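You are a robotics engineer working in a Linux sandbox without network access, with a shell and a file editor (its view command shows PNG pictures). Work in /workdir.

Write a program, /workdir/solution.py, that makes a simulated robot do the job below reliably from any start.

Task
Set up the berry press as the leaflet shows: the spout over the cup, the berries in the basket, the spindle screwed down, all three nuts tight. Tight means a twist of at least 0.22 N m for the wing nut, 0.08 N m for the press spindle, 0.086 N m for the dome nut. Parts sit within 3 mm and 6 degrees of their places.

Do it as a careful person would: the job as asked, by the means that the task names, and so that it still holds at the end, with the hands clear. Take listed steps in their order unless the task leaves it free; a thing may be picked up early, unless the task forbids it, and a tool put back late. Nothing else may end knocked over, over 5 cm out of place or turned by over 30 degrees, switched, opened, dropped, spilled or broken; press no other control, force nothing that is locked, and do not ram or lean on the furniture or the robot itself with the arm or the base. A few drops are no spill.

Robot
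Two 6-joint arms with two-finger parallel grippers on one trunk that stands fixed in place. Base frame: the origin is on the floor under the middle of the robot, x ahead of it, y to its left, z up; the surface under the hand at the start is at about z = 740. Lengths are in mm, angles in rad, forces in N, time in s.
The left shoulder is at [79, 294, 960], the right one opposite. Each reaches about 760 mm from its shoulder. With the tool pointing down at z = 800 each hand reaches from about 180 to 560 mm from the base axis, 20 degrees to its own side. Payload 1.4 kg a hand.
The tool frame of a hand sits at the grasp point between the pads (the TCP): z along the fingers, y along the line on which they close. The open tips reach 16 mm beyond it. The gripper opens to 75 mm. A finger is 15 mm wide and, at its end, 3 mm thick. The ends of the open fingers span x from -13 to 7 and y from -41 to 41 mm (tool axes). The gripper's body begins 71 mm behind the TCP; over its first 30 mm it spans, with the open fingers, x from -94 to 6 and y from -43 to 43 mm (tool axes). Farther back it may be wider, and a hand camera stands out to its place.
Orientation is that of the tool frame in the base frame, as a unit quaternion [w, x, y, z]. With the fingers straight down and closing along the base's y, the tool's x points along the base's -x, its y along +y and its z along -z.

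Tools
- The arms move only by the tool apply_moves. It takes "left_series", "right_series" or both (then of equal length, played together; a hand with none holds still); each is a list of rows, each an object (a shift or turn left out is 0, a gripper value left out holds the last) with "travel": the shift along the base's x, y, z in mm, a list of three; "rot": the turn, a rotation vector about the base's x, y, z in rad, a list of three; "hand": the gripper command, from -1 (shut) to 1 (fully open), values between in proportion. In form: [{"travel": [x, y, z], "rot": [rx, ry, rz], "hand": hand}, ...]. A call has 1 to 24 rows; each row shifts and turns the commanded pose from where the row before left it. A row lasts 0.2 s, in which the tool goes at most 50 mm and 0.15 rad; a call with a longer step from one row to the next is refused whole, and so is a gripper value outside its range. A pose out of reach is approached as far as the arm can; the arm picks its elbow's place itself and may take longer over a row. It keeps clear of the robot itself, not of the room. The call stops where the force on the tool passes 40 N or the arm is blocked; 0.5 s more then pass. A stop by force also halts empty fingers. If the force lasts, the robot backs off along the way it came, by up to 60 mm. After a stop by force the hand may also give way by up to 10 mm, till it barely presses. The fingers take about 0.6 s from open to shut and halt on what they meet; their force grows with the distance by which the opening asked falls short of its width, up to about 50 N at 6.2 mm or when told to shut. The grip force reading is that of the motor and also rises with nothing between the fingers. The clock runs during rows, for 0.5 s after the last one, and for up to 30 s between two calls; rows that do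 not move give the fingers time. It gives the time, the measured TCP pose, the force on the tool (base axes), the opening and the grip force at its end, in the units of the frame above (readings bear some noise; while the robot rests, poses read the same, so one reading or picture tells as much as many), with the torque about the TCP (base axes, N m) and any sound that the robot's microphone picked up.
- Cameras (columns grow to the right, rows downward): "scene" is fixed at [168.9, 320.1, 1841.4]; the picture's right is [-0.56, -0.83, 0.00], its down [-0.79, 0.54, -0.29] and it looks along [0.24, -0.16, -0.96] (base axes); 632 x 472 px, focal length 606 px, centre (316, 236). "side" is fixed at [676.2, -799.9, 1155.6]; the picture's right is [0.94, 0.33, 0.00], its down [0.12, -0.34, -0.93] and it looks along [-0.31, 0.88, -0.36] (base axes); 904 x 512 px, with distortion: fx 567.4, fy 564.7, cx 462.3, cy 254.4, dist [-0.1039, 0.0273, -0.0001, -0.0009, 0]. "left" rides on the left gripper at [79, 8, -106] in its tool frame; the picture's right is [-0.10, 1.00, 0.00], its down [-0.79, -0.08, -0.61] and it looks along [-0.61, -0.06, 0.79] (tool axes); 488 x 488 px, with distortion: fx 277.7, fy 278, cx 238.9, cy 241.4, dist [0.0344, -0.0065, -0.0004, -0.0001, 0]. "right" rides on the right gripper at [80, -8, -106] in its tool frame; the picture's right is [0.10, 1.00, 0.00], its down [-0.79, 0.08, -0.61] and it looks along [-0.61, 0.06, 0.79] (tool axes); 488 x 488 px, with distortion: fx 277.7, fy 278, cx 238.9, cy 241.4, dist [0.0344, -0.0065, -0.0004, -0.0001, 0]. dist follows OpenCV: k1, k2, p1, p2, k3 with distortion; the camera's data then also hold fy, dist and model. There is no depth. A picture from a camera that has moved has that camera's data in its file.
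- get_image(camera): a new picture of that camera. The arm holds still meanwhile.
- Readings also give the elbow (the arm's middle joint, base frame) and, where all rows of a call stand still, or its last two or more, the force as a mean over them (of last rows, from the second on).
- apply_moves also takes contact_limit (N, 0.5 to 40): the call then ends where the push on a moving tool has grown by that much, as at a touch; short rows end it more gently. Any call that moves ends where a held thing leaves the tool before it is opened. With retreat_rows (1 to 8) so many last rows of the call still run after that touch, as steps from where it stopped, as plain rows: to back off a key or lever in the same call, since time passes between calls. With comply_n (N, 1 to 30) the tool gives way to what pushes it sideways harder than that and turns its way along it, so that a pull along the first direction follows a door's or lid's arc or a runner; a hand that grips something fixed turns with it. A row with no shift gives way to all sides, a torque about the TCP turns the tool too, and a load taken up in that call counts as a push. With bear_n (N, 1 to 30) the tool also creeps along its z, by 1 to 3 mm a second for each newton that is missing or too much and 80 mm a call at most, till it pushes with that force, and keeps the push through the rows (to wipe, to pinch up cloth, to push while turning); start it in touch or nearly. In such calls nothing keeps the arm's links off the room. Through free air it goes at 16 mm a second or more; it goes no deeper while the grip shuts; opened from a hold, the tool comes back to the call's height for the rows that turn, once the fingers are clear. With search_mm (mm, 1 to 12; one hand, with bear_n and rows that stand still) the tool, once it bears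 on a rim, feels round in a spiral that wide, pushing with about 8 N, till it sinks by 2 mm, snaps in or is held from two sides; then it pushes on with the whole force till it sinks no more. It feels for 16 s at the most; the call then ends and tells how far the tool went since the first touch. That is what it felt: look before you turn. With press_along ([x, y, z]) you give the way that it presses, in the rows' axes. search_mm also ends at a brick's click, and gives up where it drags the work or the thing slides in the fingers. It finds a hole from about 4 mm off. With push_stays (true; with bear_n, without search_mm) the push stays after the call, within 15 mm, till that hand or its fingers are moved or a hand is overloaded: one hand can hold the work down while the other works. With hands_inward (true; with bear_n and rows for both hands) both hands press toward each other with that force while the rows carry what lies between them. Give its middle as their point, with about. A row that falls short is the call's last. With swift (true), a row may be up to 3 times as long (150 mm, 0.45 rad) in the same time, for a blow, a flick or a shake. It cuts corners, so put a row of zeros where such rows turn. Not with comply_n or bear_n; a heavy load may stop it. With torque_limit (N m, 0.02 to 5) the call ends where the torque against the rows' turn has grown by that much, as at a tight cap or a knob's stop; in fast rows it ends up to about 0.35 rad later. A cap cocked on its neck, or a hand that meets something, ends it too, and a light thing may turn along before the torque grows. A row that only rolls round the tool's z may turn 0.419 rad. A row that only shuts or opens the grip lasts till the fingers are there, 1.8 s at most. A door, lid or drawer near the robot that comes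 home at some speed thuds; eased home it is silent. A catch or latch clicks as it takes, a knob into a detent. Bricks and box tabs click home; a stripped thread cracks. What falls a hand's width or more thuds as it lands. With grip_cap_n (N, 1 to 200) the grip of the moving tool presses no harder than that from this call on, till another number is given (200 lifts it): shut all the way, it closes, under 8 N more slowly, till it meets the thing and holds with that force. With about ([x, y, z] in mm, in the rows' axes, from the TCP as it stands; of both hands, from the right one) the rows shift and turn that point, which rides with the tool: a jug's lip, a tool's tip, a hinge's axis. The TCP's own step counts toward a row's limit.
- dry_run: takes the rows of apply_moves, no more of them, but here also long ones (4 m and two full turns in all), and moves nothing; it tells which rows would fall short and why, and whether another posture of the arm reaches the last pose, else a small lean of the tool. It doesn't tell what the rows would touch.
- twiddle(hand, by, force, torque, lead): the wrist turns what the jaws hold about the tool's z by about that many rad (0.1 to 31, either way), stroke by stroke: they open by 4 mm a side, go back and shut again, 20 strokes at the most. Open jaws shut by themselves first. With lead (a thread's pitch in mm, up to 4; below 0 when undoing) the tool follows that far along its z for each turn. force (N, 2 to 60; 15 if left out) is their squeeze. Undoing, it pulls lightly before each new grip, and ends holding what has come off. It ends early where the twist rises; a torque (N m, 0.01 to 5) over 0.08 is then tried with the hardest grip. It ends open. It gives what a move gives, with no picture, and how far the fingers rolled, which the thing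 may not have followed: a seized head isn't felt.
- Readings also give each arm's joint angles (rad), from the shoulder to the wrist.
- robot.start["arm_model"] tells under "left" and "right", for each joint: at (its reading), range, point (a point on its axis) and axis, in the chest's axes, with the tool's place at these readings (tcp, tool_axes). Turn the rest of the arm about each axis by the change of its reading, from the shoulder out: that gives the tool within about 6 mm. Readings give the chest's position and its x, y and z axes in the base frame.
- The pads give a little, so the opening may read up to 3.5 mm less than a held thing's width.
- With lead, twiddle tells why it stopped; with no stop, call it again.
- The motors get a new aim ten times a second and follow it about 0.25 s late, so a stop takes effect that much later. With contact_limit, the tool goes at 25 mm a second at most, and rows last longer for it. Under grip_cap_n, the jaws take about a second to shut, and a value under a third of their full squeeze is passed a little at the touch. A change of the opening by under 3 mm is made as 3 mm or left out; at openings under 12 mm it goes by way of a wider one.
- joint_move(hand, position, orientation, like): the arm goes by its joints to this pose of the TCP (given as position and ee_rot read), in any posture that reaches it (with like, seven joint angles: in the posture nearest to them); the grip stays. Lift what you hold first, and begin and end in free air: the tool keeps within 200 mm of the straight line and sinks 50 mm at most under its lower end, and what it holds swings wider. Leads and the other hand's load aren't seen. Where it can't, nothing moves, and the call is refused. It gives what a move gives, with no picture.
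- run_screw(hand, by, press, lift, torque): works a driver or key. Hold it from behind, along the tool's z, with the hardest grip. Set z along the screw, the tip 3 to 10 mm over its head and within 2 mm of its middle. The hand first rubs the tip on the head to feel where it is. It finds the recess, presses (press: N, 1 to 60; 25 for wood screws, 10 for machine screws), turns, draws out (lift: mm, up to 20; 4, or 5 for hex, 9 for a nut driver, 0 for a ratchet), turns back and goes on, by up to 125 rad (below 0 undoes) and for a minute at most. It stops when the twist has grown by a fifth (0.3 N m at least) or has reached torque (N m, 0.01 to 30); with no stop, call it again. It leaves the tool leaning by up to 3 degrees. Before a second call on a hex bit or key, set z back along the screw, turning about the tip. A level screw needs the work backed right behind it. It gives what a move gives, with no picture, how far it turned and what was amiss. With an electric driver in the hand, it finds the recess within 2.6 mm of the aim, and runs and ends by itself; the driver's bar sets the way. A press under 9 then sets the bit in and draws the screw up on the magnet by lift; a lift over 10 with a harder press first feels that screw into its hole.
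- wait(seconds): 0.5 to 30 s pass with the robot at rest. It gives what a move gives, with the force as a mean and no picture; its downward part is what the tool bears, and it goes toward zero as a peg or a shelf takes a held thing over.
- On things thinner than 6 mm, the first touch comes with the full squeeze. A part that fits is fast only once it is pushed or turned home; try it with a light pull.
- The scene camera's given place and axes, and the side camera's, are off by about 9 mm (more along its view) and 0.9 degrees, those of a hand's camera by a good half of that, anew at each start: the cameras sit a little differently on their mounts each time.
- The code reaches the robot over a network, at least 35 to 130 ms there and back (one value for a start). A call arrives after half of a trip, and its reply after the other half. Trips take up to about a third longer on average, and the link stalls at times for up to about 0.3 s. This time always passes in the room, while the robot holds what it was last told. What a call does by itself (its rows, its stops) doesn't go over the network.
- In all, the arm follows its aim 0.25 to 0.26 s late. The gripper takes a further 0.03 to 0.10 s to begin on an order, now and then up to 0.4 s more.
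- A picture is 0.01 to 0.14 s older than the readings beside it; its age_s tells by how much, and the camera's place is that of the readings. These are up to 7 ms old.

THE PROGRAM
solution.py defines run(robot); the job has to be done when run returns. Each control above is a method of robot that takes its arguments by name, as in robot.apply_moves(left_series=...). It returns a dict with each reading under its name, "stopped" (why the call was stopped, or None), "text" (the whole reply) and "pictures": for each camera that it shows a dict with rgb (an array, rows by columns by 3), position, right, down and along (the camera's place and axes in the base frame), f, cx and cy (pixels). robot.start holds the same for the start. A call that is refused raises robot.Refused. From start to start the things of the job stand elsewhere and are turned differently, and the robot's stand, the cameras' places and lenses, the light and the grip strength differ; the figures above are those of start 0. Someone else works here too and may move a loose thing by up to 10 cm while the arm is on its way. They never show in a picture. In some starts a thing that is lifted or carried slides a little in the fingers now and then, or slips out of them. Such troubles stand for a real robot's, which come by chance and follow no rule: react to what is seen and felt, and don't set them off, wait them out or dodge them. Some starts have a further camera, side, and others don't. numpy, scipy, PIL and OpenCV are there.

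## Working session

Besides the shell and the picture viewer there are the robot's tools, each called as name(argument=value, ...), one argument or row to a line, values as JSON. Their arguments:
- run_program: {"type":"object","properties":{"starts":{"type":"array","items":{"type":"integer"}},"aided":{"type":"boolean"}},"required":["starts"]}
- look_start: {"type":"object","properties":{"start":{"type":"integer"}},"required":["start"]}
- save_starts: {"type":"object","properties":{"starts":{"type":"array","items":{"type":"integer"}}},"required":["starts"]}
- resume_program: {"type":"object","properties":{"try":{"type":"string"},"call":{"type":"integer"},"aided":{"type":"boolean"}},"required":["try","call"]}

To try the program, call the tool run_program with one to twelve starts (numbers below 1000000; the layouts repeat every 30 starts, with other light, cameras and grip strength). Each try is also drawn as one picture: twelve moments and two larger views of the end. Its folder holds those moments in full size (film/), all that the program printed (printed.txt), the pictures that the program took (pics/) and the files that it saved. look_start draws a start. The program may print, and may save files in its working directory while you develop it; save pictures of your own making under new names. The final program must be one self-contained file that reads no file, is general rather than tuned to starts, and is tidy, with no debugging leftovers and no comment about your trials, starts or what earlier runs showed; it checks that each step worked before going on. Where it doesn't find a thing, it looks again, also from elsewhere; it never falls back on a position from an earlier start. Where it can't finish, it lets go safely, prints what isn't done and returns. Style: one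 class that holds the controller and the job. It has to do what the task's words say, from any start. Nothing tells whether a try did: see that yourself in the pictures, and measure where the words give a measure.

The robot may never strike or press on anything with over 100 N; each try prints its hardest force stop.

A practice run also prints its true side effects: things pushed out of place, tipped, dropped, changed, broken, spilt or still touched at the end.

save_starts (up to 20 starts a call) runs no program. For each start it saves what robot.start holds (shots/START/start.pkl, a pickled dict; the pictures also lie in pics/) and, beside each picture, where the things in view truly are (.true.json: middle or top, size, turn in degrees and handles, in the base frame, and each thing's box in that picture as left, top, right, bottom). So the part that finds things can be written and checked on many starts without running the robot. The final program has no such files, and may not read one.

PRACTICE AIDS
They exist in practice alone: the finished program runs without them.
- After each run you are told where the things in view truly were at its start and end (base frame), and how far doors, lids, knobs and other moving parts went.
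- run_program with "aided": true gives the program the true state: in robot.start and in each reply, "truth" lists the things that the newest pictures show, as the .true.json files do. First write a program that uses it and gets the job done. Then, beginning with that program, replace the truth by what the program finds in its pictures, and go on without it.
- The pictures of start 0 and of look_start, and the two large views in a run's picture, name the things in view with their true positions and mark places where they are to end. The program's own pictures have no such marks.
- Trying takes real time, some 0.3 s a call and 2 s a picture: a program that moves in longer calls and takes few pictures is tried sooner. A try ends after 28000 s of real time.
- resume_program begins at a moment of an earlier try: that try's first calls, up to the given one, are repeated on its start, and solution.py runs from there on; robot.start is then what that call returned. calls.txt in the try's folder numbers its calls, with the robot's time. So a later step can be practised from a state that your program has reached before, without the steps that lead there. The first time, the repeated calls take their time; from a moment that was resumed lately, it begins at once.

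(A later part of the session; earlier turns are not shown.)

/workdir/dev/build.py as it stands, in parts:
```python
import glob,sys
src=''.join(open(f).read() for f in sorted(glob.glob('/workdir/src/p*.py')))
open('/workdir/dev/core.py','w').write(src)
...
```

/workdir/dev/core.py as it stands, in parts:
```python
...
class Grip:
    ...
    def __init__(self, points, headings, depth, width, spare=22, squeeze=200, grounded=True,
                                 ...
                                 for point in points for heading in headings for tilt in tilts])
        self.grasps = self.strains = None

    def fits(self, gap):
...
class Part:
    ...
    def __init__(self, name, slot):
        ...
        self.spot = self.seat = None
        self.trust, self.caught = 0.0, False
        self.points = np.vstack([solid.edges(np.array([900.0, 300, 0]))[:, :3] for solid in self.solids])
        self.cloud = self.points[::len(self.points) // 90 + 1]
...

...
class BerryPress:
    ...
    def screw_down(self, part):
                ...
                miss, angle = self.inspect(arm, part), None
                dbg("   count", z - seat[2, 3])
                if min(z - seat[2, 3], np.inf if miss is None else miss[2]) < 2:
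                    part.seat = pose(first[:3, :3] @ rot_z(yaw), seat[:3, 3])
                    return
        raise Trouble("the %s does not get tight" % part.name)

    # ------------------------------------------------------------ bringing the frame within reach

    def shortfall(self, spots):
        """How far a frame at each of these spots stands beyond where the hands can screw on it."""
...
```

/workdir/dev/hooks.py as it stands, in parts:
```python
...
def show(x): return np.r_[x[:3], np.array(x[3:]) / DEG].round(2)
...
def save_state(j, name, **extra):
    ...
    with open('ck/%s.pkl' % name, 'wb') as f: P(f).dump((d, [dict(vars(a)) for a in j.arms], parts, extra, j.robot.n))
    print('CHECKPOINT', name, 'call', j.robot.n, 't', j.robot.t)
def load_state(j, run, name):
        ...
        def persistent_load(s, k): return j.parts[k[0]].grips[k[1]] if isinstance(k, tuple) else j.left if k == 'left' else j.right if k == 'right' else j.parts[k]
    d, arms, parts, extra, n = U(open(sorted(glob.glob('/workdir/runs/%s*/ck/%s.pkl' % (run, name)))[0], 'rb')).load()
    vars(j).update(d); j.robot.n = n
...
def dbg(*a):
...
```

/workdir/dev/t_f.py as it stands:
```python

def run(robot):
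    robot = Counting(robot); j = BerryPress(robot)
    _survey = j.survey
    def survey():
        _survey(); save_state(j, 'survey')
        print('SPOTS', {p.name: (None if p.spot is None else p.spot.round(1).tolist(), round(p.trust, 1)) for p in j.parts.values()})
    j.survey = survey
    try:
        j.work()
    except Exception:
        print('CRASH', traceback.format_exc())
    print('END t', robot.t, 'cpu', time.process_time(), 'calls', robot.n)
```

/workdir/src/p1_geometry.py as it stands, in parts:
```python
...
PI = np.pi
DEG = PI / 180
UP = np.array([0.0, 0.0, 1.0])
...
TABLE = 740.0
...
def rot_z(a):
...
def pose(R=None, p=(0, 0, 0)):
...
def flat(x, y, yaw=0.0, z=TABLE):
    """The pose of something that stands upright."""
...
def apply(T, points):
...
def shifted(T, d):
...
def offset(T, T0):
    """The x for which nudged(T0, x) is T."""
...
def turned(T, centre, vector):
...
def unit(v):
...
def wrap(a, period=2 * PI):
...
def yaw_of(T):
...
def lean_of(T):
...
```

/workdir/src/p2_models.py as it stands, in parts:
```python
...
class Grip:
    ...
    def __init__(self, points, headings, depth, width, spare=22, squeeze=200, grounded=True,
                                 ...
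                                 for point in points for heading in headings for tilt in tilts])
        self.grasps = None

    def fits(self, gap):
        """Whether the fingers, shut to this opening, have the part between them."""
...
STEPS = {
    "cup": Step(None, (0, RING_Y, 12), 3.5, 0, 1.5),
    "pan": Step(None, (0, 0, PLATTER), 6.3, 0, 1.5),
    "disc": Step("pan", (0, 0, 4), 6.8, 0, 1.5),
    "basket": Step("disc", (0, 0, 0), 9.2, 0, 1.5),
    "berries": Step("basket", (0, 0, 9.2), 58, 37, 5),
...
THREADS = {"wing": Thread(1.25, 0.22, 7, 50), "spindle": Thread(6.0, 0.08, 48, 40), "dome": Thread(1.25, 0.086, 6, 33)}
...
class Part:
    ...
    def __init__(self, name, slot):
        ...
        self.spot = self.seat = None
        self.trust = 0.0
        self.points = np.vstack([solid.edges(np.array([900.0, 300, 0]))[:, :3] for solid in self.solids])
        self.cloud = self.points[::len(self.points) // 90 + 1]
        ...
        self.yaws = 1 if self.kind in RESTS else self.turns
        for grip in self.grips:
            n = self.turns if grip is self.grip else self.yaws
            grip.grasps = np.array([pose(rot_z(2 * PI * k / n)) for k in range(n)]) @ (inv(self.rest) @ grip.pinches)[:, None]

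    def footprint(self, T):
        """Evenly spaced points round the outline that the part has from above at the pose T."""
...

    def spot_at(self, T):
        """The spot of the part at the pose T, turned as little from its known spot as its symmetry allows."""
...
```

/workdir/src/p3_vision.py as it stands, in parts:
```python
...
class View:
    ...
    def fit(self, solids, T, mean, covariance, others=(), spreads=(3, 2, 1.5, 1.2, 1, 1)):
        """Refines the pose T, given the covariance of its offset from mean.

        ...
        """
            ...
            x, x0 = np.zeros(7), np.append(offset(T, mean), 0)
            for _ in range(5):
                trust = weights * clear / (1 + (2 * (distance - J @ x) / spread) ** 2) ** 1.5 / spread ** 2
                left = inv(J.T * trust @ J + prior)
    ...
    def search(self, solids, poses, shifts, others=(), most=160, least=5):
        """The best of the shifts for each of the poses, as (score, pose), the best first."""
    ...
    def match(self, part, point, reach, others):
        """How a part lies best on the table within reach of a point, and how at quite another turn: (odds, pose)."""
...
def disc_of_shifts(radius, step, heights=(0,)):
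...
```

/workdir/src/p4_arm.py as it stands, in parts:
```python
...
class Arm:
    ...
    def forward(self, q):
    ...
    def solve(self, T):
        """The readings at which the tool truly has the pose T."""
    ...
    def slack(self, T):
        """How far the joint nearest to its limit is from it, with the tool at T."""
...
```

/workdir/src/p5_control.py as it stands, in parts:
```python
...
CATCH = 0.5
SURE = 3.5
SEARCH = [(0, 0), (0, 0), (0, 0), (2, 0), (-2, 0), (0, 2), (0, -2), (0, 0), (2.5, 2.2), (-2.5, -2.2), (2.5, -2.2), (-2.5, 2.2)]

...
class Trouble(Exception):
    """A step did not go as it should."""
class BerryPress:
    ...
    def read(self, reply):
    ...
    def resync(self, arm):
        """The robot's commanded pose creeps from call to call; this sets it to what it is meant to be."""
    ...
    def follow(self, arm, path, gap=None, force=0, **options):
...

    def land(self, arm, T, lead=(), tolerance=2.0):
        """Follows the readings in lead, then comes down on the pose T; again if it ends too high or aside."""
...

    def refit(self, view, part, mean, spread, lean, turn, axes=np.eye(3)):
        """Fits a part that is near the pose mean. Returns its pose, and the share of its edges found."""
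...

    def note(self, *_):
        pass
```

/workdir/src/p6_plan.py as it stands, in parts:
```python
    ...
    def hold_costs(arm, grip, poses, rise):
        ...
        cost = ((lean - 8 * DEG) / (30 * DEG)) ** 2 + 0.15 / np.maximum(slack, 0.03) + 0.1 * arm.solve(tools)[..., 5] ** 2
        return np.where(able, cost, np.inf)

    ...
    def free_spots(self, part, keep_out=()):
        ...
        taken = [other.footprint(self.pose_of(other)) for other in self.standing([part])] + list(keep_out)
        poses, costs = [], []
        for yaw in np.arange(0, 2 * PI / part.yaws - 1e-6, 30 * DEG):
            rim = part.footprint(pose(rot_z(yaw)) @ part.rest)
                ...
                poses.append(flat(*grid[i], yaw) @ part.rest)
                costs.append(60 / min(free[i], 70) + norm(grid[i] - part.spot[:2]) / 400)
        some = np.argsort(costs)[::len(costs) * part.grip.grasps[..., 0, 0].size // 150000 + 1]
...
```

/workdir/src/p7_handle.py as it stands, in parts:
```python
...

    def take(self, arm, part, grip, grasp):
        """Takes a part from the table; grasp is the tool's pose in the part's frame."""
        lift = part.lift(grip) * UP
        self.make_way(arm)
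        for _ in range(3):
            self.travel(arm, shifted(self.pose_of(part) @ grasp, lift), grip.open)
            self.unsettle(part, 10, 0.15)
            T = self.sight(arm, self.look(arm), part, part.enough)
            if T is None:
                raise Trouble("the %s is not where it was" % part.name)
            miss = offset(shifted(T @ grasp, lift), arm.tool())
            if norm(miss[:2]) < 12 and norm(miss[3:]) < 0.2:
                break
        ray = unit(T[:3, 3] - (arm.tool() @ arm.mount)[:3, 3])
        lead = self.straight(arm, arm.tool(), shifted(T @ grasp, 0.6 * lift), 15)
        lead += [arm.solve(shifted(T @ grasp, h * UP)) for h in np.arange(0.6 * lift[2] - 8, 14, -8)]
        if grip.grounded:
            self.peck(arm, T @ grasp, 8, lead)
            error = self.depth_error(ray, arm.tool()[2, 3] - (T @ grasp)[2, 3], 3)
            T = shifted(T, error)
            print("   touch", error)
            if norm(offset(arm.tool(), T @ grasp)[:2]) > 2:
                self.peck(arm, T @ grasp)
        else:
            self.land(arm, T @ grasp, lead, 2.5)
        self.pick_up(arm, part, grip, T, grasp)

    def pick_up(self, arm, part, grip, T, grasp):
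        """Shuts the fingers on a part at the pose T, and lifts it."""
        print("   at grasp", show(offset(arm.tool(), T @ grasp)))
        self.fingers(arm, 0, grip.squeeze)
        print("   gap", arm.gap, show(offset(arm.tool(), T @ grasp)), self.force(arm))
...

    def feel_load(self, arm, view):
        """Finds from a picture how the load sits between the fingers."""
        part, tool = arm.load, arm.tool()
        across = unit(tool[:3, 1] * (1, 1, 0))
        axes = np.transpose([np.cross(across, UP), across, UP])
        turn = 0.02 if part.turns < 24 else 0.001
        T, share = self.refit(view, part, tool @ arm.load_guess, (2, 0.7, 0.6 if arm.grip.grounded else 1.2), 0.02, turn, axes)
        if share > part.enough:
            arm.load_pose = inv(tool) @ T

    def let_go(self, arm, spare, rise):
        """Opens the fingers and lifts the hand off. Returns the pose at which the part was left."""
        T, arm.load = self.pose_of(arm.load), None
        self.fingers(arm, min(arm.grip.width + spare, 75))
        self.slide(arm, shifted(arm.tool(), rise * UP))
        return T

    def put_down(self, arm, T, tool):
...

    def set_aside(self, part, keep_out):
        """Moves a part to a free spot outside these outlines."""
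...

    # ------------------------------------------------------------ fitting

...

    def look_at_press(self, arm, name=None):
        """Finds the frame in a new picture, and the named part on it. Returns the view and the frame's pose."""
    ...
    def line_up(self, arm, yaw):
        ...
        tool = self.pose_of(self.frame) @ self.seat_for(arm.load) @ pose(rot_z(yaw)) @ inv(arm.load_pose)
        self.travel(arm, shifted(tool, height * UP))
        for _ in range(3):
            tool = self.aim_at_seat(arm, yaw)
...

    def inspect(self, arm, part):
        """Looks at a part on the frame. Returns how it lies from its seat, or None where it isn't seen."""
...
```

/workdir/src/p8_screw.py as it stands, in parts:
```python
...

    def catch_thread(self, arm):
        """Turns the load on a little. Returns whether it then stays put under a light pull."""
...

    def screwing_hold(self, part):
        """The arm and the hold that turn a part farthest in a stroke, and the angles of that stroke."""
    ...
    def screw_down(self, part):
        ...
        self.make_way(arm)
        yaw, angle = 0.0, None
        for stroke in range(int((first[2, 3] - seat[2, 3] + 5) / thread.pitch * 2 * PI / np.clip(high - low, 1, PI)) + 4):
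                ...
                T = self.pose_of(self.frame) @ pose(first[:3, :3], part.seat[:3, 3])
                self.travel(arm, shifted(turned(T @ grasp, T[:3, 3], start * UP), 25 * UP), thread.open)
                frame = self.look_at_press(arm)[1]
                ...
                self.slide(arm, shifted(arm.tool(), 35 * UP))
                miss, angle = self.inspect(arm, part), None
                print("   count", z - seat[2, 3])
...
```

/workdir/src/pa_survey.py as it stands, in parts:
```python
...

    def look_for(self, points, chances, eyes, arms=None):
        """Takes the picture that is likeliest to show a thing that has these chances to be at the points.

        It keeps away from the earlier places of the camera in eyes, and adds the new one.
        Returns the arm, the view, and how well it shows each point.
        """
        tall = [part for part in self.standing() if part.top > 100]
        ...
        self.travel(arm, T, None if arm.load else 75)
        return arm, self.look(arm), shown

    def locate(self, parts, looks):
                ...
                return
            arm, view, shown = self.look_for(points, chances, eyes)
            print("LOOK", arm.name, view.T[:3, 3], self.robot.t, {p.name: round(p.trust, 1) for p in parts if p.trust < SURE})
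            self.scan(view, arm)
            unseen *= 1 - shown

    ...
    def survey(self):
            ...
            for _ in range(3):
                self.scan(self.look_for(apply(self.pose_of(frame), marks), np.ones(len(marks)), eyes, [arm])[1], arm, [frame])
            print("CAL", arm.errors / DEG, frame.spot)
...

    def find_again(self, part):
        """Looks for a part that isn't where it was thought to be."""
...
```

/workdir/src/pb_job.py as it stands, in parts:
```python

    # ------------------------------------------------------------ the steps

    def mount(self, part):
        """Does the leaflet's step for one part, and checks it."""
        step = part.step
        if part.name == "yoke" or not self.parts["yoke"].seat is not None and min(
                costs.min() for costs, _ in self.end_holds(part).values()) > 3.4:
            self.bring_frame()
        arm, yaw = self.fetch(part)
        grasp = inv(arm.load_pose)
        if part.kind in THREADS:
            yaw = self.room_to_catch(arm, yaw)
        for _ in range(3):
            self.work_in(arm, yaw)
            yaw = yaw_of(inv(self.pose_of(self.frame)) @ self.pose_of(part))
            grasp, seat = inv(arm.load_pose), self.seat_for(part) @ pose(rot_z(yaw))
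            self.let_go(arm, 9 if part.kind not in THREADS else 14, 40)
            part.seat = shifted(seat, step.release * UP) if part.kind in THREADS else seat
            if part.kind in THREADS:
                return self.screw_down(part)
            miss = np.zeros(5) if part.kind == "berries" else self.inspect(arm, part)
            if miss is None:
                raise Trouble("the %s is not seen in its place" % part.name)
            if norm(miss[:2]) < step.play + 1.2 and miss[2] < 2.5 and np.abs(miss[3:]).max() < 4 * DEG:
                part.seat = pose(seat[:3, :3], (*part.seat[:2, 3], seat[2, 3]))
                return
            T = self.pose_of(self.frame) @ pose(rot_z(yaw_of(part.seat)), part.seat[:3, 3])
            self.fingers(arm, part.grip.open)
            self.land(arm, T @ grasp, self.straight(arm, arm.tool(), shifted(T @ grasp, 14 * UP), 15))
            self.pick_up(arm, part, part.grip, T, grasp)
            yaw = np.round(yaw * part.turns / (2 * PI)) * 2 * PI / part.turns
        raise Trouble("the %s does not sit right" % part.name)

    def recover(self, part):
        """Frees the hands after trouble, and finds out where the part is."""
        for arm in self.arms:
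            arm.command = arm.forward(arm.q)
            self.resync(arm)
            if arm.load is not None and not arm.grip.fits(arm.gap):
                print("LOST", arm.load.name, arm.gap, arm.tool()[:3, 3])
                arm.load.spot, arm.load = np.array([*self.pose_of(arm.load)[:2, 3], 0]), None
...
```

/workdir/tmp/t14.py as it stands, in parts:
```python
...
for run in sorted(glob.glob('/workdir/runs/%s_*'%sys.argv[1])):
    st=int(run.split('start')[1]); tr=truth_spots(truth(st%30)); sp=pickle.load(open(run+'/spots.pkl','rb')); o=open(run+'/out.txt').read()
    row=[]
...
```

```bash
cd /workdir && cat > tmp/ed.py <<'E'
import re,glob,os
os.chdir('/workdir')
def path(p): return p if '/' in p else glob.glob('/workdir/src/%s*.py'%p)[0]
def sub(p,a,b,n=1):
    p=path(p); s=open(p).read(); assert s.count(a)>=1,(p,a); open(p,'w').write(s.replace(a,b) if n==0 else s.replace(a,b,n))
def between(p,a,b,new):
    p=path(p); s=open(p).read(); assert a in s,(p,a); i=s.index(a); assert not b or b in s[i:],(p,b); k=s.index(b,i) if b else len(s); open(p,'w').write(s[:i]+new+s[k:])
E
cat > tmp/e1.py <<'E'
exec(open('/workdir/tmp/ed.py').read())
for p in glob.glob('src/p*.py'):
    s=open(p).read(); s=re.sub(r"\bprint\(","dbg(",s); open(p,'w').write(s)

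p='p2'
sub(p,"        self.grasps = None\n","        self.grasps = self.strains = None\n")
sub(p,"        self.trust = 0.0\n","        self.trust, self.caught = 0.0, False\n")
between(p,"        for grip in self.grips:\n","    def footprint",'''        self.alike = np.array([pose(rot_z(2 * PI * k / self.turns)) for k in range(self.turns)])
        for grip in self.grips:
            grip.grasps = self.alike[:None if grip is self.grip else self.yaws] @ (inv(self.rest) @ grip.pinches)[:, None]
            grip.strains = (self.weight * np.cross(grip.pinches[:, :3, 3], grip.pinches[:, :3, 1])[:, 2] / 170) ** 2

''')

p='p5'
between(p,"    def refit(","    def note(",'''    def pinpoint(self, arm, part):
        """Finds a part near its known place in a new picture. Returns where it is for this hand, or None."""
        if part.seat is not None:
            return self.look_at_press(arm)[1] @ part.seat
        view = self.look(arm)
        matches = view.match(part, np.append(part.spot[:2], TABLE), 45, self.screens(view, part, self.pose_of(part)))
        dbg("   pinpoint", [(round(float(odds), 1), part.spot_at(T) - part.spot) for odds, T in matches])
        matches = [(odds + 2 * (abs(part.spot_at(T) - part.spot)[2] < 0.3), T) for odds, T in matches if odds > -1.2]
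        if not matches:
            return None
        T = max(matches, key=lambda match: match[0])[1] @ inv(part.rest)
        part.spot = part.spot_at(T @ part.rest)
        self.unsettle(part, 10, 0.15)
        return self.sight(arm, view, part, 0.7 * part.enough, flat(*part.spot, T[2, 3]) @ part.rest)

    def refit(self, view, part, mean, spread, lean, turn, axes=np.eye(3)):
        """Fits a part that is near the pose mean. Returns its pose, and the share of its edges found."""
        others = self.screens(view, part, mean)
        covariance = np.diag([0, 0, 0, lean, lean, turn]) ** 2.0
        covariance[:3, :3] = axes * np.square(spread) @ axes.T
        shifts = disc_of_shifts(2.5, 0.25) * spread @ axes.T
        step = 2 / part.size
        poses = [mean @ pose(rot_z(k * step)) for k in np.arange(-(2 * turn // step), 2 * turn // step + 1)]
        found = view.search(part.solids, poses, shifts, others)
        if not found:
            return mean, 0.0
        T, _, share = view.fit(part.solids, found[0][1], mean, covariance, others)
        if part.kind == "pan":
            score, start = max(view.spout_turns(part, T, 0.35, others), key=lambda item: item[0], default=(0, T))
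            dbg("   spout %.2f %.1f" % (score, offset(start, T)[5] / DEG))
            if score > SPOUT:
                T, _, share = view.fit(part.solids, start, mean @ inv(T) @ start, covariance, others)
        self.note(view, part, T, others, share, offset(T, mean), 0)
        return T, share

''')
sub(p,"SURE = 3.5\n","FOUND, SURE = 1.5, 3.5\nSPOUT = 0.17\nTRIES = 6\n")
sub(p,"    def land(",'''    def rise(self, arm, height):
        """Lifts the tool straight up by this much, or as far as the arm reaches."""
        heights = np.arange(height, 0, -4.0)
        within = arm.slack(np.array([shifted(arm.tool(), h * UP) for h in heights])) > -0.02
        if within.any():
            self.slide(arm, shifted(arm.tool(), heights[within][0] * UP))

    def land(''')

p='p6'
sub(p,"        return np.where(able, cost, np.inf)","        return np.where(able, cost + grip.strains[:, None], np.inf)")
sub(p,"norm(grid[i] - part.spot[:2]) / 400)","norm(grid[i] - here) / 400)")
sub(p,"        poses, costs = [], []\n","        here, poses, costs = self.pose_of(part)[:2, 3], [], []\n")

p='p7'
between(p,"    def take(","    def pick_up(",'''    def take(self, arm, part, grip, grasp):
        """Takes a part; grasp is the tool's pose in its frame. Returns False if it lies too unlike what was planned for."""
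        lift, planned = part.lift(grip) * UP, self.pose_of(part)
        self.make_way(arm)
        for _ in range(3):
            self.travel(arm, shifted(self.pose_of(part) @ grasp, lift), grip.open)
            T = self.pinpoint(arm, part)
            if T is None:
                part.trust = 0
                raise Trouble("the %s is not where it was" % part.name)
            if norm(offset(T, planned) * (1, 1, 0, 0, 0, 100)) > 20 or arm.slack(T @ grasp) < 0:
                return False
            miss = offset(shifted(T @ grasp, lift), arm.tool())
            if norm(miss[:2]) < 12 and norm(miss[3:]) < 0.2:
                break
        ray = unit(T[:3, 3] - (arm.tool() @ arm.mount)[:3, 3])
        lead = self.straight(arm, arm.tool(), shifted(T @ grasp, 0.6 * lift), 15)
        lead += [arm.solve(shifted(T @ grasp, h * UP)) for h in np.arange(0.6 * lift[2] - 8, 14, -8)]
        if grip.grounded and part.seat is None:
            self.peck(arm, T @ grasp, 8, lead)
            error = self.depth_error(ray, arm.tool()[2, 3] - (T @ grasp)[2, 3], 3)
            T = shifted(T, error)
            dbg("   touch", error)
            if norm(offset(arm.tool(), T @ grasp)[:2]) > 2:
                self.peck(arm, T @ grasp)
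        else:
            self.land(arm, T @ grasp, lead, 2.5)
        self.pick_up(arm, part, grip, T, grasp)
        return True

''')
between(p,"    def feel_load(","    def let_go(",'''    def feel_load(self, arm, view):
        """Finds from a picture how the load sits between the fingers, in which it may have slid."""
        part, tool = arm.load, arm.tool()
        across = unit(tool[:3, 1] * (1, 1, 0))
        axes = np.transpose([np.cross(across, UP), across, UP])
        guess, turn = tool @ arm.load_guess, 0.02 if part.turns < 24 else 0.001
        T, share = self.refit(view, part, guess, (2, 0.7, 0.6 if arm.grip.grounded else 1.2), 0.02, turn, axes)
        poses = [turned(guess, tool[:3, 3], angle * tool[:3, 1]) for angle in np.arange(-24, 25, 3) * DEG]
        found = view.search(part.solids, poses, disc_of_shifts(12, 1.2) @ axes[:, [0, 2, 1]].T, self.screens(view, part, guess))
        slid, slid_share = self.refit(view, part, found[0][1], (1.5, 0.7, 1.5), 0.04, turn, axes) if found else (T, 0)
        if slid_share > max(1.2 * share + 0.06, part.enough):
            dbg("   SLID", show(offset(slid, guess)))
            arm.load_pose = arm.load_guess = inv(tool) @ slid
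        elif share > part.enough:
            arm.load_pose = inv(tool) @ T

''')
between(p,"    def set_aside(","    # ------------------------------------------------------------ fitting",'''    def set_down(self, arm):
        """Puts the load on the best free spot that the hand can reach as it holds it."""
        part, grip = arm.load, copy(arm.grip)
        grip.grasps, grip.strains = (part.alike @ inv(arm.load_pose))[None], np.zeros(1)
        spots, spot_costs = self.free_spots(part)
        costs = self.hold_costs(arm, grip, spots, part.lift(grip))[:, 0]
        for i in np.argsort(costs.min(1) + spot_costs)[:150]:
            option = self.clear_hold(arm, part, spots[i], grip.grasps[0], costs[i], part.lift(grip), grip.open)
            if option:
                return self.put_down(arm, spots[i], option[1])
        raise Trouble("there is no place to put the %s down" % part.name)

    def set_aside(self, part, keep_out):
        """Moves a part to a free spot outside these outlines."""
        leg = self.plan_carry(part, {arm: (np.zeros(len(part.grip.grasps)), {}) for arm in self.arms}, keep_out)
        dbg("ASIDE", part.name, leg.arm.name, leg.place[:3, 3])
        if self.take(leg.arm, part, leg.grip, leg.grasp):
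            self.put_down(leg.arm, leg.place, leg.tool)

''')
between(p,"        for _ in range(5):\n            _, arm, grip","    def look_at_press(",'''        for _ in range(9):
            _, arm, grip, grasp, T, tool, last = self.plan_carry(part, self.end_holds(part))
            dbg("PLAN", part.name, arm.name, "last" if last else T[:3, 3], "lean %.0f %.0f" % tuple(np.arctan2(-t[2, 0], -t[2, 2]) / DEG for t in (self.pose_of(part) @ grasp, tool)), arm.solve(tool), self.robot.t)
            if self.take(arm, part, grip, grasp):
                if last:
                    return arm, yaw_of(inv(self.pose_of(self.frame)) @ tool @ inv(grasp))
                self.put_down(arm, T, tool)
        raise Trouble("the %s could not be brought to the frame" % part.name)

    def visit_press(self, arm, goal, gap=None):
        """Takes the tool to the pose goal by the frame, and makes sure that the frame is there."""
        goal = inv(self.pose_of(self.frame)) @ goal
        self.make_way(arm)
        self.travel(arm, self.pose_of(self.frame) @ goal, gap)
        if self.sight(arm, self.look(arm), self.frame, 0.25) is None:
            self.find_again([self.frame])
            self.make_way(arm)
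            self.travel(arm, self.pose_of(self.frame) @ goal, gap)

''')
sub(p,"        self.travel(arm, shifted(tool, height * UP))\n","        self.visit_press(arm, shifted(tool, height * UP))\n")
between(p,"    def inspect(",None,'''    def inspect(self, part, arm=None):
        """Looks at a part on the frame, first from where this arm is. Returns how far it lies from its seat.

        That is a shift, a lean and a turn. A part that isn't seen from any side counts as lost.
        """
        spread = (0.5, 0.5, 3) if part.kind in THREADS else (1.5, 1.5, 2)
        marks, eyes = apply(self.pose_of(part), part.cloud[::9]), []
        for k in range(4):
            if k or not arm:
                arm = self.go_look(marks, np.ones(len(marks)), eyes)[0]
            view, frame = self.look_at_press(arm)
            T, share = self.refit(view, part, frame @ part.seat, spread, 0.015, 0.03 if part.turns < 24 else 0.001)
            spout = view.spout_turns(part, T, 0.02, self.screens(view, part, T)) if part.kind == "pan" else [(1,)]
            if share > part.enough and spout and spout[0][0] > SPOUT:
                seat = inv(frame) @ T
                part.seat = pose(rot_z(yaw_of(seat)), seat[:3, 3])
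                turn = wrap(yaw_of(seat), 2 * PI / part.turns) * (part.turns < 24 and part.kind not in THREADS)
                dbg("   SEAT", part.name, show(np.r_[offset(seat, self.seat_for(part))[:3], lean_of(seat), 0, turn]))
                return np.append(offset(seat, self.seat_for(part))[:3], (lean_of(seat), turn))
        self.lose(part)
        raise Trouble("the %s is not seen in its place" % part.name)
''')

p='p8'
sub(p,"        self.make_way(arm)\n        yaw, angle","        yaw, angle")
sub(p,"self.travel(arm, shifted(turned(T @ grasp, T[:3, 3], start * UP), 25 * UP), thread.open)","self.visit_press(arm, shifted(turned(T @ grasp, T[:3, 3], start * UP), 25 * UP), thread.open)")
between(p,"                miss, angle = self.inspect(arm, part), None",None,'''                dbg("   count", z - seat[2, 3])
                if min(z - seat[2, 3], self.inspect(part, arm)[2]) < 2:
                    part.seat = pose(first[:3, :3] @ rot_z(yaw), seat[:3, 3])
                    return
                angle = None
        self.slide(arm, shifted(arm.tool(), 35 * UP))
        part.caught = self.inspect(part, arm)[2] < part.step.release - 2
        raise Trouble("the %s does not get tight" % part.name)
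''')
between(p,"    def catch_thread(","    def screwing_hold(",'''    def stays_put(self, arm):
        """Whether the load stays where it is under a light pull."""
        before = arm.q
        self.follow(arm, [before] * 3, force=7 * UP)
        rise = arm.tool()[2, 3] - arm.tool(before)[2, 3]
        dbg("   pull", rise)
        if rise < 5:
            self.follow(arm, [before] * 3)
        return rise < 5

    def catch_thread(self, arm):
        """Turns the load on a little. Returns whether it has taken on its thread."""
        self.follow(arm, self.arc(arm, arm.tool(), self.pose_of(arm.load)[:3, 3], 0, -CATCH, 0.1), force=-2.5 * UP)
        return self.stays_put(arm)

''')

sub('p9',"        self.make_way(arm)\n        self.travel(arm, shifted(self.post_hold","        self.visit_press(arm, shifted(self.post_hold")

p='pa'
sub(p,'''    def look_for(self, points, chances, eyes, arms=None):
        """Takes the picture that is likeliest to show a thing that has these chances to be at the points.

        It keeps away from the earlier places of the camera in eyes, and adds the new one.
        Returns the arm, the view, and how well it shows each point.
''','''    def go_look(self, points, chances, eyes, arms=None):
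        """Takes a hand to where it is likeliest to see a thing that has these chances to be at the points.

        It keeps away from the earlier places of the camera in eyes, and adds the new one.
        Returns the arm, and how well it sees each point.
''')
sub(p,"        return arm, self.look(arm), shown","        return arm, shown")
sub(p,'''            arm, view, shown = self.look_for(points, chances, eyes)
            dbg("LOOK", arm.name, view.T[:3, 3],''','''            arm, shown = self.go_look(points, chances, eyes)
            dbg("LOOK", arm.name, eyes[-1],''')
sub(p,"            self.scan(view, arm)\n","            self.scan(self.look(arm), arm)\n")
sub(p,"                self.scan(self.look_for(apply(self.pose_of(frame), marks), np.ones(len(marks)), eyes, [arm])[1], arm, [frame])",
"                self.go_look(apply(self.pose_of(frame), marks), np.ones(len(marks)), eyes, [arm])\n                self.scan(self.look(arm), arm, [frame])")
between(p,"    def find_again(",None,'''    def lose(self, part):
        """Notes that a part has left a hand or its seat, and may be anywhere near."""
        T = self.pose_of(part)
        dbg("LOST", part.name, T[:3, 3])
        for arm in self.arms:
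            arm.load = None if arm.load is part else arm.load
        part.spot, part.seat, part.trust, part.caught = np.append(T[:2, 3], yaw_of(T)), None, 0, False

    def find_again(self, parts):
        """Looks for parts that aren't where they were thought to be."""
        for part in parts:
            part.trust = 0
            self.unsettle(part, 60, 1)
        self.overview()
        self.locate(parts, 14)
''')
open('src/pb_job.py','w').write('''
    # ------------------------------------------------------------ the steps

    def insert(self, part):
        """Brings a part to its place in the frame, and leaves it there; one with a thread has then taken on it."""
        if part.name == "yoke" or min(costs.min() for costs, _ in self.end_holds(part).values()) > 3.4:
            self.bring_frame()
        arm, yaw = self.fetch(part)
        self.work_in(arm, self.room_to_catch(arm, yaw) if part.kind in THREADS else yaw)
        self.leave(arm, part.step.release if part.kind in THREADS else 0)
        return arm

    def leave(self, arm, height):
        """Lets go of the load, which is to stay this high over its seat."""
        part = arm.load
        yaw = yaw_of(inv(self.pose_of(self.frame)) @ self.pose_of(part))
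        part.seat, part.caught = self.seat_for(part) @ pose(rot_z(yaw), height * UP), part.kind in THREADS
        self.let_go(arm, 14 if part.caught else 9, 40)

    def mount(self, part):
        """Does the leaflet's step for one part, and checks it."""
        for thing in (self.frame, part):
            if thing.trust < FOUND:
                raise Trouble("the %s is not found" % thing.name)
        arm = None if part.caught else self.insert(part)
        if part.caught:
            self.screw_down(part)
        elif part.kind != "berries":
            miss = self.inspect(part, arm)
            if norm(miss[:2]) > part.step.play + 1.2 or miss[2] > 2.5 or np.abs(miss[3:]).max() > 4 * DEG:
                raise Trouble("the %s does not sit right" % part.name)
            part.seat[2, 3] = self.seat_for(part)[2, 3]

    def free_hand(self, arm):
        """After trouble, gets a hand clear of the work, and puts down what it still holds."""
        arm.command = arm.forward(arm.q)
        self.resync(arm)
        part = arm.load
        if part and not arm.grip.fits(arm.gap):
            self.lose(part)
        if not arm.load:
            self.fingers(arm, min(arm.gap + 16, 75))
            return self.rise(arm, 30)
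        miss = (inv(self.pose_of(self.frame) @ self.seat_for(part)) @ self.pose_of(part))[:3, 3]
        if norm(miss[:2]) < 15 and miss[2] < part.step.entry + 5:
            if self.stays_put(arm):
                return self.leave(arm, miss[2])
            self.rise(arm, part.step.entry + 10 - miss[2])
        self.set_down(arm)

    def persist(self, step, *parts):
        """Tries a step again after trouble, with the hands freed and whatever is lost sought anew."""
        for attempt in range(TRIES):
            try:
                if attempt:
                    for arm in self.arms:
                        self.free_hand(arm)
                    lost = [part for part in self.parts.values() if part.trust < FOUND and part.name != "leaflet"]
                    if lost and parts:
                        self.find_again(lost)
                return step(*parts)
            except (Trouble, self.robot.Refused) as trouble:
                print("Trouble:", trouble)
        raise Trouble("%d tries failed" % TRIES)

    def withdraw(self):
        """Leaves both hands empty and clear of the work."""
        for arm in self.arms:
            if arm.load:
                self.free_hand(arm)
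        for arm in self.arms:
            self.park(arm)

    def work(self):
        to_do = list(STEPS)
        try:
            self.persist(self.survey)
            while to_do:
                self.persist(self.mount, self.parts[to_do[0]])
                dbg("DONE", to_do[0], self)
                del to_do[0]
            print("The press is set up.")
        except Trouble as trouble:
            print("Not done: %s (%s)." % (", ".join(to_do), trouble))
        try:
            self.persist(self.withdraw)
        except Trouble:
            print("The hands could not be withdrawn.")


def run(robot):
    BerryPress(robot).work()
''')
for p in glob.glob('src/p*.py'):
    s=open(p).read()
    s=re.sub(r"self\.slide\(arm, shifted\(arm\.tool\(\), (0\.5 \* part\.lift\(grip\)|rise|35|50) \* UP\)\)",r"self.rise(arm, \1)",s); open(p,'w').write(s)
E
python3 tmp/e1.py; grep -n "self.rise\|look_for" src/*.py | cut -c1-140; python3 dev/build.py dev/t_f.py && python3 tmp/names.py; tail -5 dev/hooks.py; grep -c "def spout_turns" src/p3_vision.py
```

```text
src/p7_handle.py:44:        self.rise(arm, 0.5 * part.lift(grip))
src/p7_handle.py:66:        self.rise(arm, rise)
src/p8_screw.py:107:                self.rise(arm, 35)
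src/p8_screw.py:113:        self.rise(arm, 35)
src/p9_drag.py:99:        self.rise(arm, 50)
src/pb_job.py:43:            return self.rise(arm, 30)
src/pb_job.py:48:            self.rise(arm, part.step.entry + 10 - miss[2])
undefined set()
self attrs set()
    for t in j.robot.truth:
        if NAMES.get(t['name']) in names: print('   TRUE', {k: v for k, v in t.items() if k not in ('box', 'size')})
def dbg(*a):
    if a and a[0] == 'DONE': save_state(a[2], a[1] + '_done'); print('cpu %.0f' % time.process_time())
    else: print(*a)
1
```

run_program(
  starts=[33,42,65,30],
  aided=true,
)

```text
start 33: the program ran to its end; ended at 1143 s after 591 calls; force stops 0; side effects: none; picture: runs/046_start33/film.png
truly, at the start (base frame, mm): berry press frame middle [349.0, 38.0, 830.0], turned -3.0 degrees; enamel juice cup middle [533.0, 85.0, 757.0], turned -149.0 degrees; spouted juice pan middle [486.0, 301.0, 750.0], turned -91.0 degrees; grooved drain disc middle [346.0, 197.0, 745.0], turned 151.0 degrees; perforated press basket middle [282.0, 436.0, 774.0], turned -135.0 degrees; muslin berry parcel middle [468.0, 419.0, 761.0], turned -73.0 degrees; pressing plate middle [450.0, -276.0, 756.0], turned 24.0 degrees; press yoke middle [547.0, -153.0, 750.0], turned 107.0 degrees; cross handle middle [637.0, 37.0, 745.0], turned 99.0 degrees; wing nut middle [590.0, -360.0, 750.0], turned 31.0 degrees; wing nut middle [252.0, -229.0, 750.0], turned -120.0 degrees; press spindle middle [680.0, -113.0, 751.0], turned 18.0 degrees; dome nut middle [378.0, -286.0, 750.0], turned 36.0 degrees; spindle holder middle [445.0, -110.0, 753.0], turned -90.0 degrees; leaflet middle [723.0, 338.0, 873.0], turned -89.0 degrees
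truly, at the end (base frame, mm): berry press frame middle [349.0, 38.0, 830.0], turned -3.0 degrees; enamel juice cup middle [344.0, -21.0, 769.0], turned -105.0 degrees; spouted juice pan middle [348.0, 57.0, 802.0], turned -5.0 degrees; grooved drain disc middle [349.0, 73.0, 801.0], turned 75.0 degrees; perforated press basket middle [349.0, 73.0, 830.0], turned 162.0 degrees; pressing plate middle [348.0, 72.0, 864.0], turned 62.0 degrees; press yoke middle [350.0, 72.0, 902.0], turned 177.0 degrees; cross handle middle [351.0, 73.0, 943.0], turned 85.0 degrees; wing nut middle [271.0, 77.0, 918.0], turned 25.0 degrees; wing nut middle [430.0, 68.0, 918.0], turned -53.0 degrees; press spindle middle [350.0, 72.0, 918.0], turned -132.0 degrees; dome nut middle [350.0, 72.0, 958.0], turned -1.0 degrees; spindle holder middle [445.0, -110.0, 753.0], turned -90.0 degrees

start 42: the program ran to its end; ended at 623 s after 286 calls; force stops 0; side effects: none; picture: runs/046_start42/film.png
truly, at the start (base frame, mm): berry press frame middle [560.0, 46.0, 830.0], turned -95.0 degrees; enamel juice cup middle [496.0, 508.0, 757.0], turned -28.0 degrees; spouted juice pan middle [567.0, 281.0, 750.0], turned -119.0 degrees; grooved drain disc middle [337.0, 87.0, 745.0], turned 105.0 degrees; perforated press basket middle [592.0, 511.0, 774.0], turned 135.0 degrees; muslin berry parcel middle [419.0, 379.0, 761.0], turned -92.0 degrees; pressing plate middle [504.0, -310.0, 756.0], turned 87.0 degrees; press yoke middle [706.0, -267.0, 750.0], turned 137.0 degrees; cross handle middle [411.0, -157.0, 745.0], turned 59.0 degrees; wing nut middle [373.0, -13.0, 750.0], turned -25.0 degrees; wing nut middle [572.0, -321.0, 750.0], turned -13.0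 degrees; press spindle middle [407.0, 139.0, 751.0], turned -160.0 degrees; dome nut middle [339.0, -350.0, 750.0], turned -113.0 degrees; spindle holder middle [545.0, -110.0, 753.0], turned -90.0 degrees
truly, at the end (base frame, mm): berry press frame middle [560.0, 46.0, 830.0], turned -95.0 degrees; enamel juice cup middle [488.0, 65.0, 772.0], turned -38.0 degrees; spouted juice pan middle [523.0, 277.0, 750.0], turned -60.0 degrees; grooved drain disc middle [337.0, 87.0, 745.0], turned 105.0 degrees; perforated press basket middle [592.0, 511.0, 774.0], turned 135.0 degrees; muslin berry parcel middle [419.0, 379.0, 761.0], turned -92.0 degrees; pressing plate middle [504.0, -310.0, 756.0], turned 87.0 degrees; press yoke middle [706.0, -267.0, 750.0], turned 137.0 degrees; cross handle middle [411.0, -157.0, 745.0], turned 59.0 degrees; wing nut middle [373.0, -13.0, 750.0], turned -25.0 degrees; wing nut middle [572.0, -321.0, 750.0], turned -13.0 degrees; press spindle middle [407.0, 139.0, 751.0], turned -160.0 degrees; dome nut middle [339.0, -350.0, 750.0], turned -113.0 degrees

start 65: the program ran to its end; ended at 449 s after 204 calls; force stops 2, the hardest at 40 N; side effects: none; picture: runs/046_start65/film.png
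truly, at the start (base frame, mm): berry press frame middle [396.0, 73.0, 830.0], turned 22.0 degrees; enamel juice cup middle [252.0, 350.0, 757.0], turned -45.0 degrees; spouted juice pan middle [386.0, 298.0, 750.0], turned -99.0 degrees; grooved drain disc middle [209.0, 75.0, 745.0], turned -50.0 degrees; perforated press basket middle [449.0, 420.0, 774.0], turned 164.0 degrees; muslin berry parcel middle [398.0, 511.0, 761.0], turned -61.0 degrees; pressing plate middle [218.0, -265.0, 756.0], turned -132.0 degrees; press yoke middle [642.0, -202.0, 750.0], turned 20.0 degrees; cross handle middle [284.0, -158.0, 745.0], turned 113.0 degrees; wing nut middle [616.0, -68.0, 750.0], turned 72.0 degrees; wing nut middle [301.0, -400.0, 750.0], turned 69.0 degrees; press spindle middle [208.0, -16.0, 751.0], turned 133.0 degrees; dome nut middle [381.0, -276.0, 750.0], turned 105.0 degrees; spindle holder middle [395.0, -110.0, 753.0], turned -90.0 degrees; leaflet middle [675.0, 336.0, 873.0], turned -90.0 degrees
truly, at the end (base frame, mm): berry press frame middle [396.0, 73.0, 830.0], turned 22.0 degrees; enamel juice cup middle [417.0, 18.0, 769.0], turned -141.0 degrees; spouted juice pan middle [388.0, 90.0, 802.0], turned 21.0 degrees; grooved drain disc middle [209.0, 75.0, 745.0], turned -50.0 degrees; perforated press basket middle [449.0, 420.0, 774.0], turned 164.0 degrees; muslin berry parcel middle [398.0, 511.0, 761.0], turned -61.0 degrees; pressing plate middle [218.0, -265.0, 756.0], turned -132.0 degrees; press yoke middle [642.0, -202.0, 750.0], turned 20.0 degrees; cross handle middle [284.0, -158.0, 745.0], turned 113.0 degrees; wing nut middle [616.0, -68.0, 750.0], turned 72.0 degrees; wing nut middle [301.0, -400.0, 750.0], turned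 69.0 degrees; press spindle middle [208.0, -16.0, 751.0], turned 133.0 degrees; dome nut middle [381.0, -276.0, 750.0], turned 105.0 degrees; spindle holder middle [395.0, -110.0, 753.0], turned -90.0 degrees

start 30: the program ran to its end; ended at 1428 s after 761 calls; force stops 1, the hardest at 40 N; side effects: none; picture: runs/046_start30/film.png
truly, at the start (base frame, mm): berry press frame middle [458.0, 109.0, 830.0], turned -70.0 degrees; enamel juice cup middle [258.0, 281.0, 757.0], turned 73.0 degrees; spouted juice pan middle [501.0, 332.0, 750.0], turned 98.0 degrees; grooved drain disc middle [366.0, 301.0, 745.0], turned -105.0 degrees; perforated press basket middle [539.0, 494.0, 774.0], turned 32.0 degrees; muslin berry parcel middle [426.0, 480.0, 761.0], turned -101.0 degrees; pressing plate middle [277.0, 123.0, 756.0], turned 58.0 degrees; press yoke middle [358.0, -275.0, 750.0], turned 174.0 degrees; cross handle middle [319.0, -159.0, 745.0], turned 169.0 degrees; wing nut middle [378.0, -60.0, 750.0], turned -11.0 degrees; wing nut middle [517.0, -146.0, 750.0], turned 66.0 degrees; press spindle middle [555.0, -243.0, 751.0], turned -57.0 degrees; dome nut middle [359.0, -394.0, 750.0], turned 3.0 degrees; spindle holder middle [445.0, -110.0, 753.0], turned -90.0 degrees; leaflet middle [729.0, 320.0, 873.0], turned -90.0 degrees
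truly, at the end (base frame, mm): berry press frame middle [395.0, 167.0, 830.0], turned -62.0 degrees; enamel juice cup middle [344.0, 138.0, 769.0], turned 10.0 degrees; spouted juice pan middle [412.0, 175.0, 802.0], turned -62.0 degrees; grooved drain disc middle [426.0, 182.0, 801.0], turned -70.0 degrees; perforated press basket middle [426.0, 181.0, 830.0], turned -37.0 degrees; muslin berry parcel middle [426.0, 182.0, 827.0], turned -136.0 degrees; pressing plate middle [426.0, 181.0, 864.0], turned 100.0 degrees; press yoke middle [425.0, 182.0, 902.0], turned 118.0 degrees; cross handle middle [319.0, -159.0, 745.0], turned 169.0 degrees; wing nut middle [463.0, 112.0, 918.0], turned -51.0 degrees; wing nut middle [388.0, 254.0, 918.0], turned 34.0 degrees; dome nut middle [359.0, -394.0, 750.0], turned 3.0 degrees; spindle holder middle [445.0, -110.0, 753.0], turned -90.0 degrees
```

```bash
cd /workdir && cat > dev/log.py <<'E'
# log.py RUNNO: key lines of each start
import sys,glob,re
for run in sorted(glob.glob('/workdir/runs/%s*'%sys.argv[1])):
    print('==',run.split('/')[-1]); n=0; last=''; L=open(run+'/out.txt').read().split('\n'); done=[]
    for i,l in enumerate(L):
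        if l.startswith('CHECKPOINT'): last=l.split(' call')[0][11:].replace('_done',''); continue
        if re.match(r'Trouble|CRASH|Not done|The |END|LOST|ASIDE|   SLID|   fell|\w*Error|  File.*solution',l) or ('!!' in l and 'torque grew' not in l):
            print('  [%s] %d: %s'%(last,i+1,re.sub(r'; the commanded.*|stopped in row \d+ |apply_moves stopped: ','',l.strip())[:170]))
E
python3 dev/log.py 046
```

```text
== 046_start30
  [cup] 140: SLID [ 0.26 -0.24  1.54 -2.48  1.84  0.49]
  [basket] 213: SLID [-12.12   5.69  13.46   9.08  22.02   0.14]
  [basket] 259: SLID [-0.17  0.21  4.72  0.81  2.56 -0.02]
  [basket] 296: Trouble: the berries does not go in
  [basket] 342: SLID [-7.73  3.07 -2.15 -1.43 -3.54  0.01]
  [basket] 350: SLID [ 14.51  -6.26   1.2   -7.38 -16.43   0.01]
  [basket] 358: !! call 265 (left hand): the force on the tool passed its limit at 40 N (the readings are from after the stop)
  [basket] 359: Trouble: the left arm was stopped: (left hand): the force on the tool passed its limit at 40 N (the readings are from after the stop)
  [basket] 381: SLID [  1.5   -0.48   2.19  -8.88 -20.14  -0.07]
  [basket] 383: !! call 291 (left hand): the arm was blocked
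  [basket] 384: Trouble: the left arm was stopped: (left hand): the arm was blocked
  [basket] 405: SLID [-10.02   4.02   7.82   4.75  10.84  -0.06]
  [wing 2] 734: fell short [143.51 584.72 -45.43 -48.08 -81.61  30.07] [ 1.25  1.32  0.91 -1.4   2.96 -1.1 ]
  [wing 2] 750: Trouble: the fingers missed the spindle
  [wing 2] 751: !! call 705 ['heard: thud']
  [wing 2] 752: !! call 706 ['heard: thud, thud']
  [wing 2] 758: Trouble: the fingers missed the spindle
  [wing 2] 764: Trouble: the fingers missed the spindle
  [wing 2] 770: Trouble: the fingers missed the spindle
  [wing 2] 776: Trouble: the fingers missed the spindle
  [wing 2] 782: Trouble: the fingers missed the spindle
  [wing 2] 783: Not done: spindle, handle, dome (6 tries failed).
  [wing 2] 784: END t 1427.7 cpu 146.97500695 calls 761
== 046_start33
  [survey] 92: Trouble: the cup is not where it was
  [wing 2] 473: SLID [ 1.31  0.78 -5.24 -4.68  8.02 -0.  ]
  [dome] 627: The press is set up.
  [dome] 628: END t 1142.8 cpu 105.628312777 calls 591
== 046_start42
  [cup] 164: SLID [-0.66  0.65 -6.83  3.42  2.39 11.72]
  [cup] 240: SLID [-2.16  2.28 -2.1   5.01  2.92 -0.65]
  [cup] 263: Trouble: the pan does not go in
  [cup] 272: Trouble: the pan is not where it was
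  [cup] 304: Trouble: the pan is not where it was
  [cup] 339: Trouble: the pan is not where it was
  [cup] 373: SLID [-1.09  0.51 -9.83  2.36  2.49 11.87]
  [cup] 471: Trouble: the pan does not go in
  [cup] 480: Trouble: the pan is not where it was
  [cup] 481: Not done: pan, disc, basket, berries, plate, yoke, wing 1, wing 2, spindle, handle, dome (6 tries failed).
  [cup] 482: END t 622.6 cpu 170.4275509 calls 286
== 046_start65
  [cup] 260: Trouble: the pan does not sit right
  [pan] 302: fell short [ 3.8   1.51 61.5   0.26 -5.12 -0.53] [1.19 0.68 1.35 1.04 1.69 0.61]
  [pan] 303: fell short [ 5.33  1.5  59.24  0.33 -6.3  -0.61] [1.19 0.68 1.37 1.02 1.71 0.62]
  [pan] 304: fell short [ 5.53  1.39 58.82  0.24 -6.44 -0.61] [1.19 0.68 1.37 1.02 1.71 0.62]
  [pan] 305: Trouble: the right arm fell short
  [pan] 307: fell short [ 4.93  3.07 61.24  0.66 -5.25 -0.3 ] [1.19 0.68 1.35 1.03 1.69 0.61]
  [pan] 308: fell short [ 6.36  2.87 59.18  0.47 -6.38 -0.36] [1.19 0.68 1.36 1.02 1.71 0.61]
  [pan] 309: fell short [ 6.86  2.94 58.54  0.56 -6.72 -0.46] [1.19 0.68 1.37 1.01 1.71 0.62]
  [pan] 310: Trouble: the right arm fell short
  [pan] 312: !! call 171 (right hand): the force on the tool passed its limit at 40 N (the readings are from after the stop)
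  [pan] 313: Trouble: the right arm was stopped: (right hand): the force on the tool passed its limit at 40 N (the readings are from after the stop)
  [pan] 315: !! call 178 (right hand): the force on the tool passed its limit at 40 N (the readings are from after the stop)
  [pan] 316: Trouble: the right arm was stopped: (right hand): the force on the tool passed its limit at 40 N (the readings are from after the stop)
  [pan] 318: fell short [ 3.59  1.51 60.92  0.6  -5.03 -0.3 ] [1.19 0.68 1.36 1.03 1.69 0.61]
  [pan] 319: fell short [ 4.31  1.65 60.03  0.52 -5.65 -0.4 ] [1.19 0.68 1.37 1.02 1.7  0.61]
  [pan] 320: fell short [ 4.82  1.71 59.16  0.52 -6.12 -0.5 ] [1.19 0.68 1.37 1.02 1.71 0.62]
  [pan] 321: Trouble: the right arm fell short
  [pan] 323: fell short [ 4.41  3.1  61.61  1.16 -4.87 -0.19] [1.19 0.68 1.36 1.02 1.68 0.6 ]
  [pan] 324: fell short [ 5.44  3.11 60.18  1.06 -5.86 -0.36] [1.19 0.68 1.37 1.01 1.7  0.61]
  [pan] 325: fell short [ 5.65  3.39 59.93  1.   -6.12 -0.35] [1.19 0.68 1.37 1.01 1.7  0.61]
  [pan] 326: Trouble: the right arm fell short
  [pan] 327: Not done: disc, basket, berries, plate, yoke, wing 1, wing 2, spindle, handle, dome (6 tries failed).
  [pan] 328: END t 448.6 cpu 140.74760966 calls 204
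```

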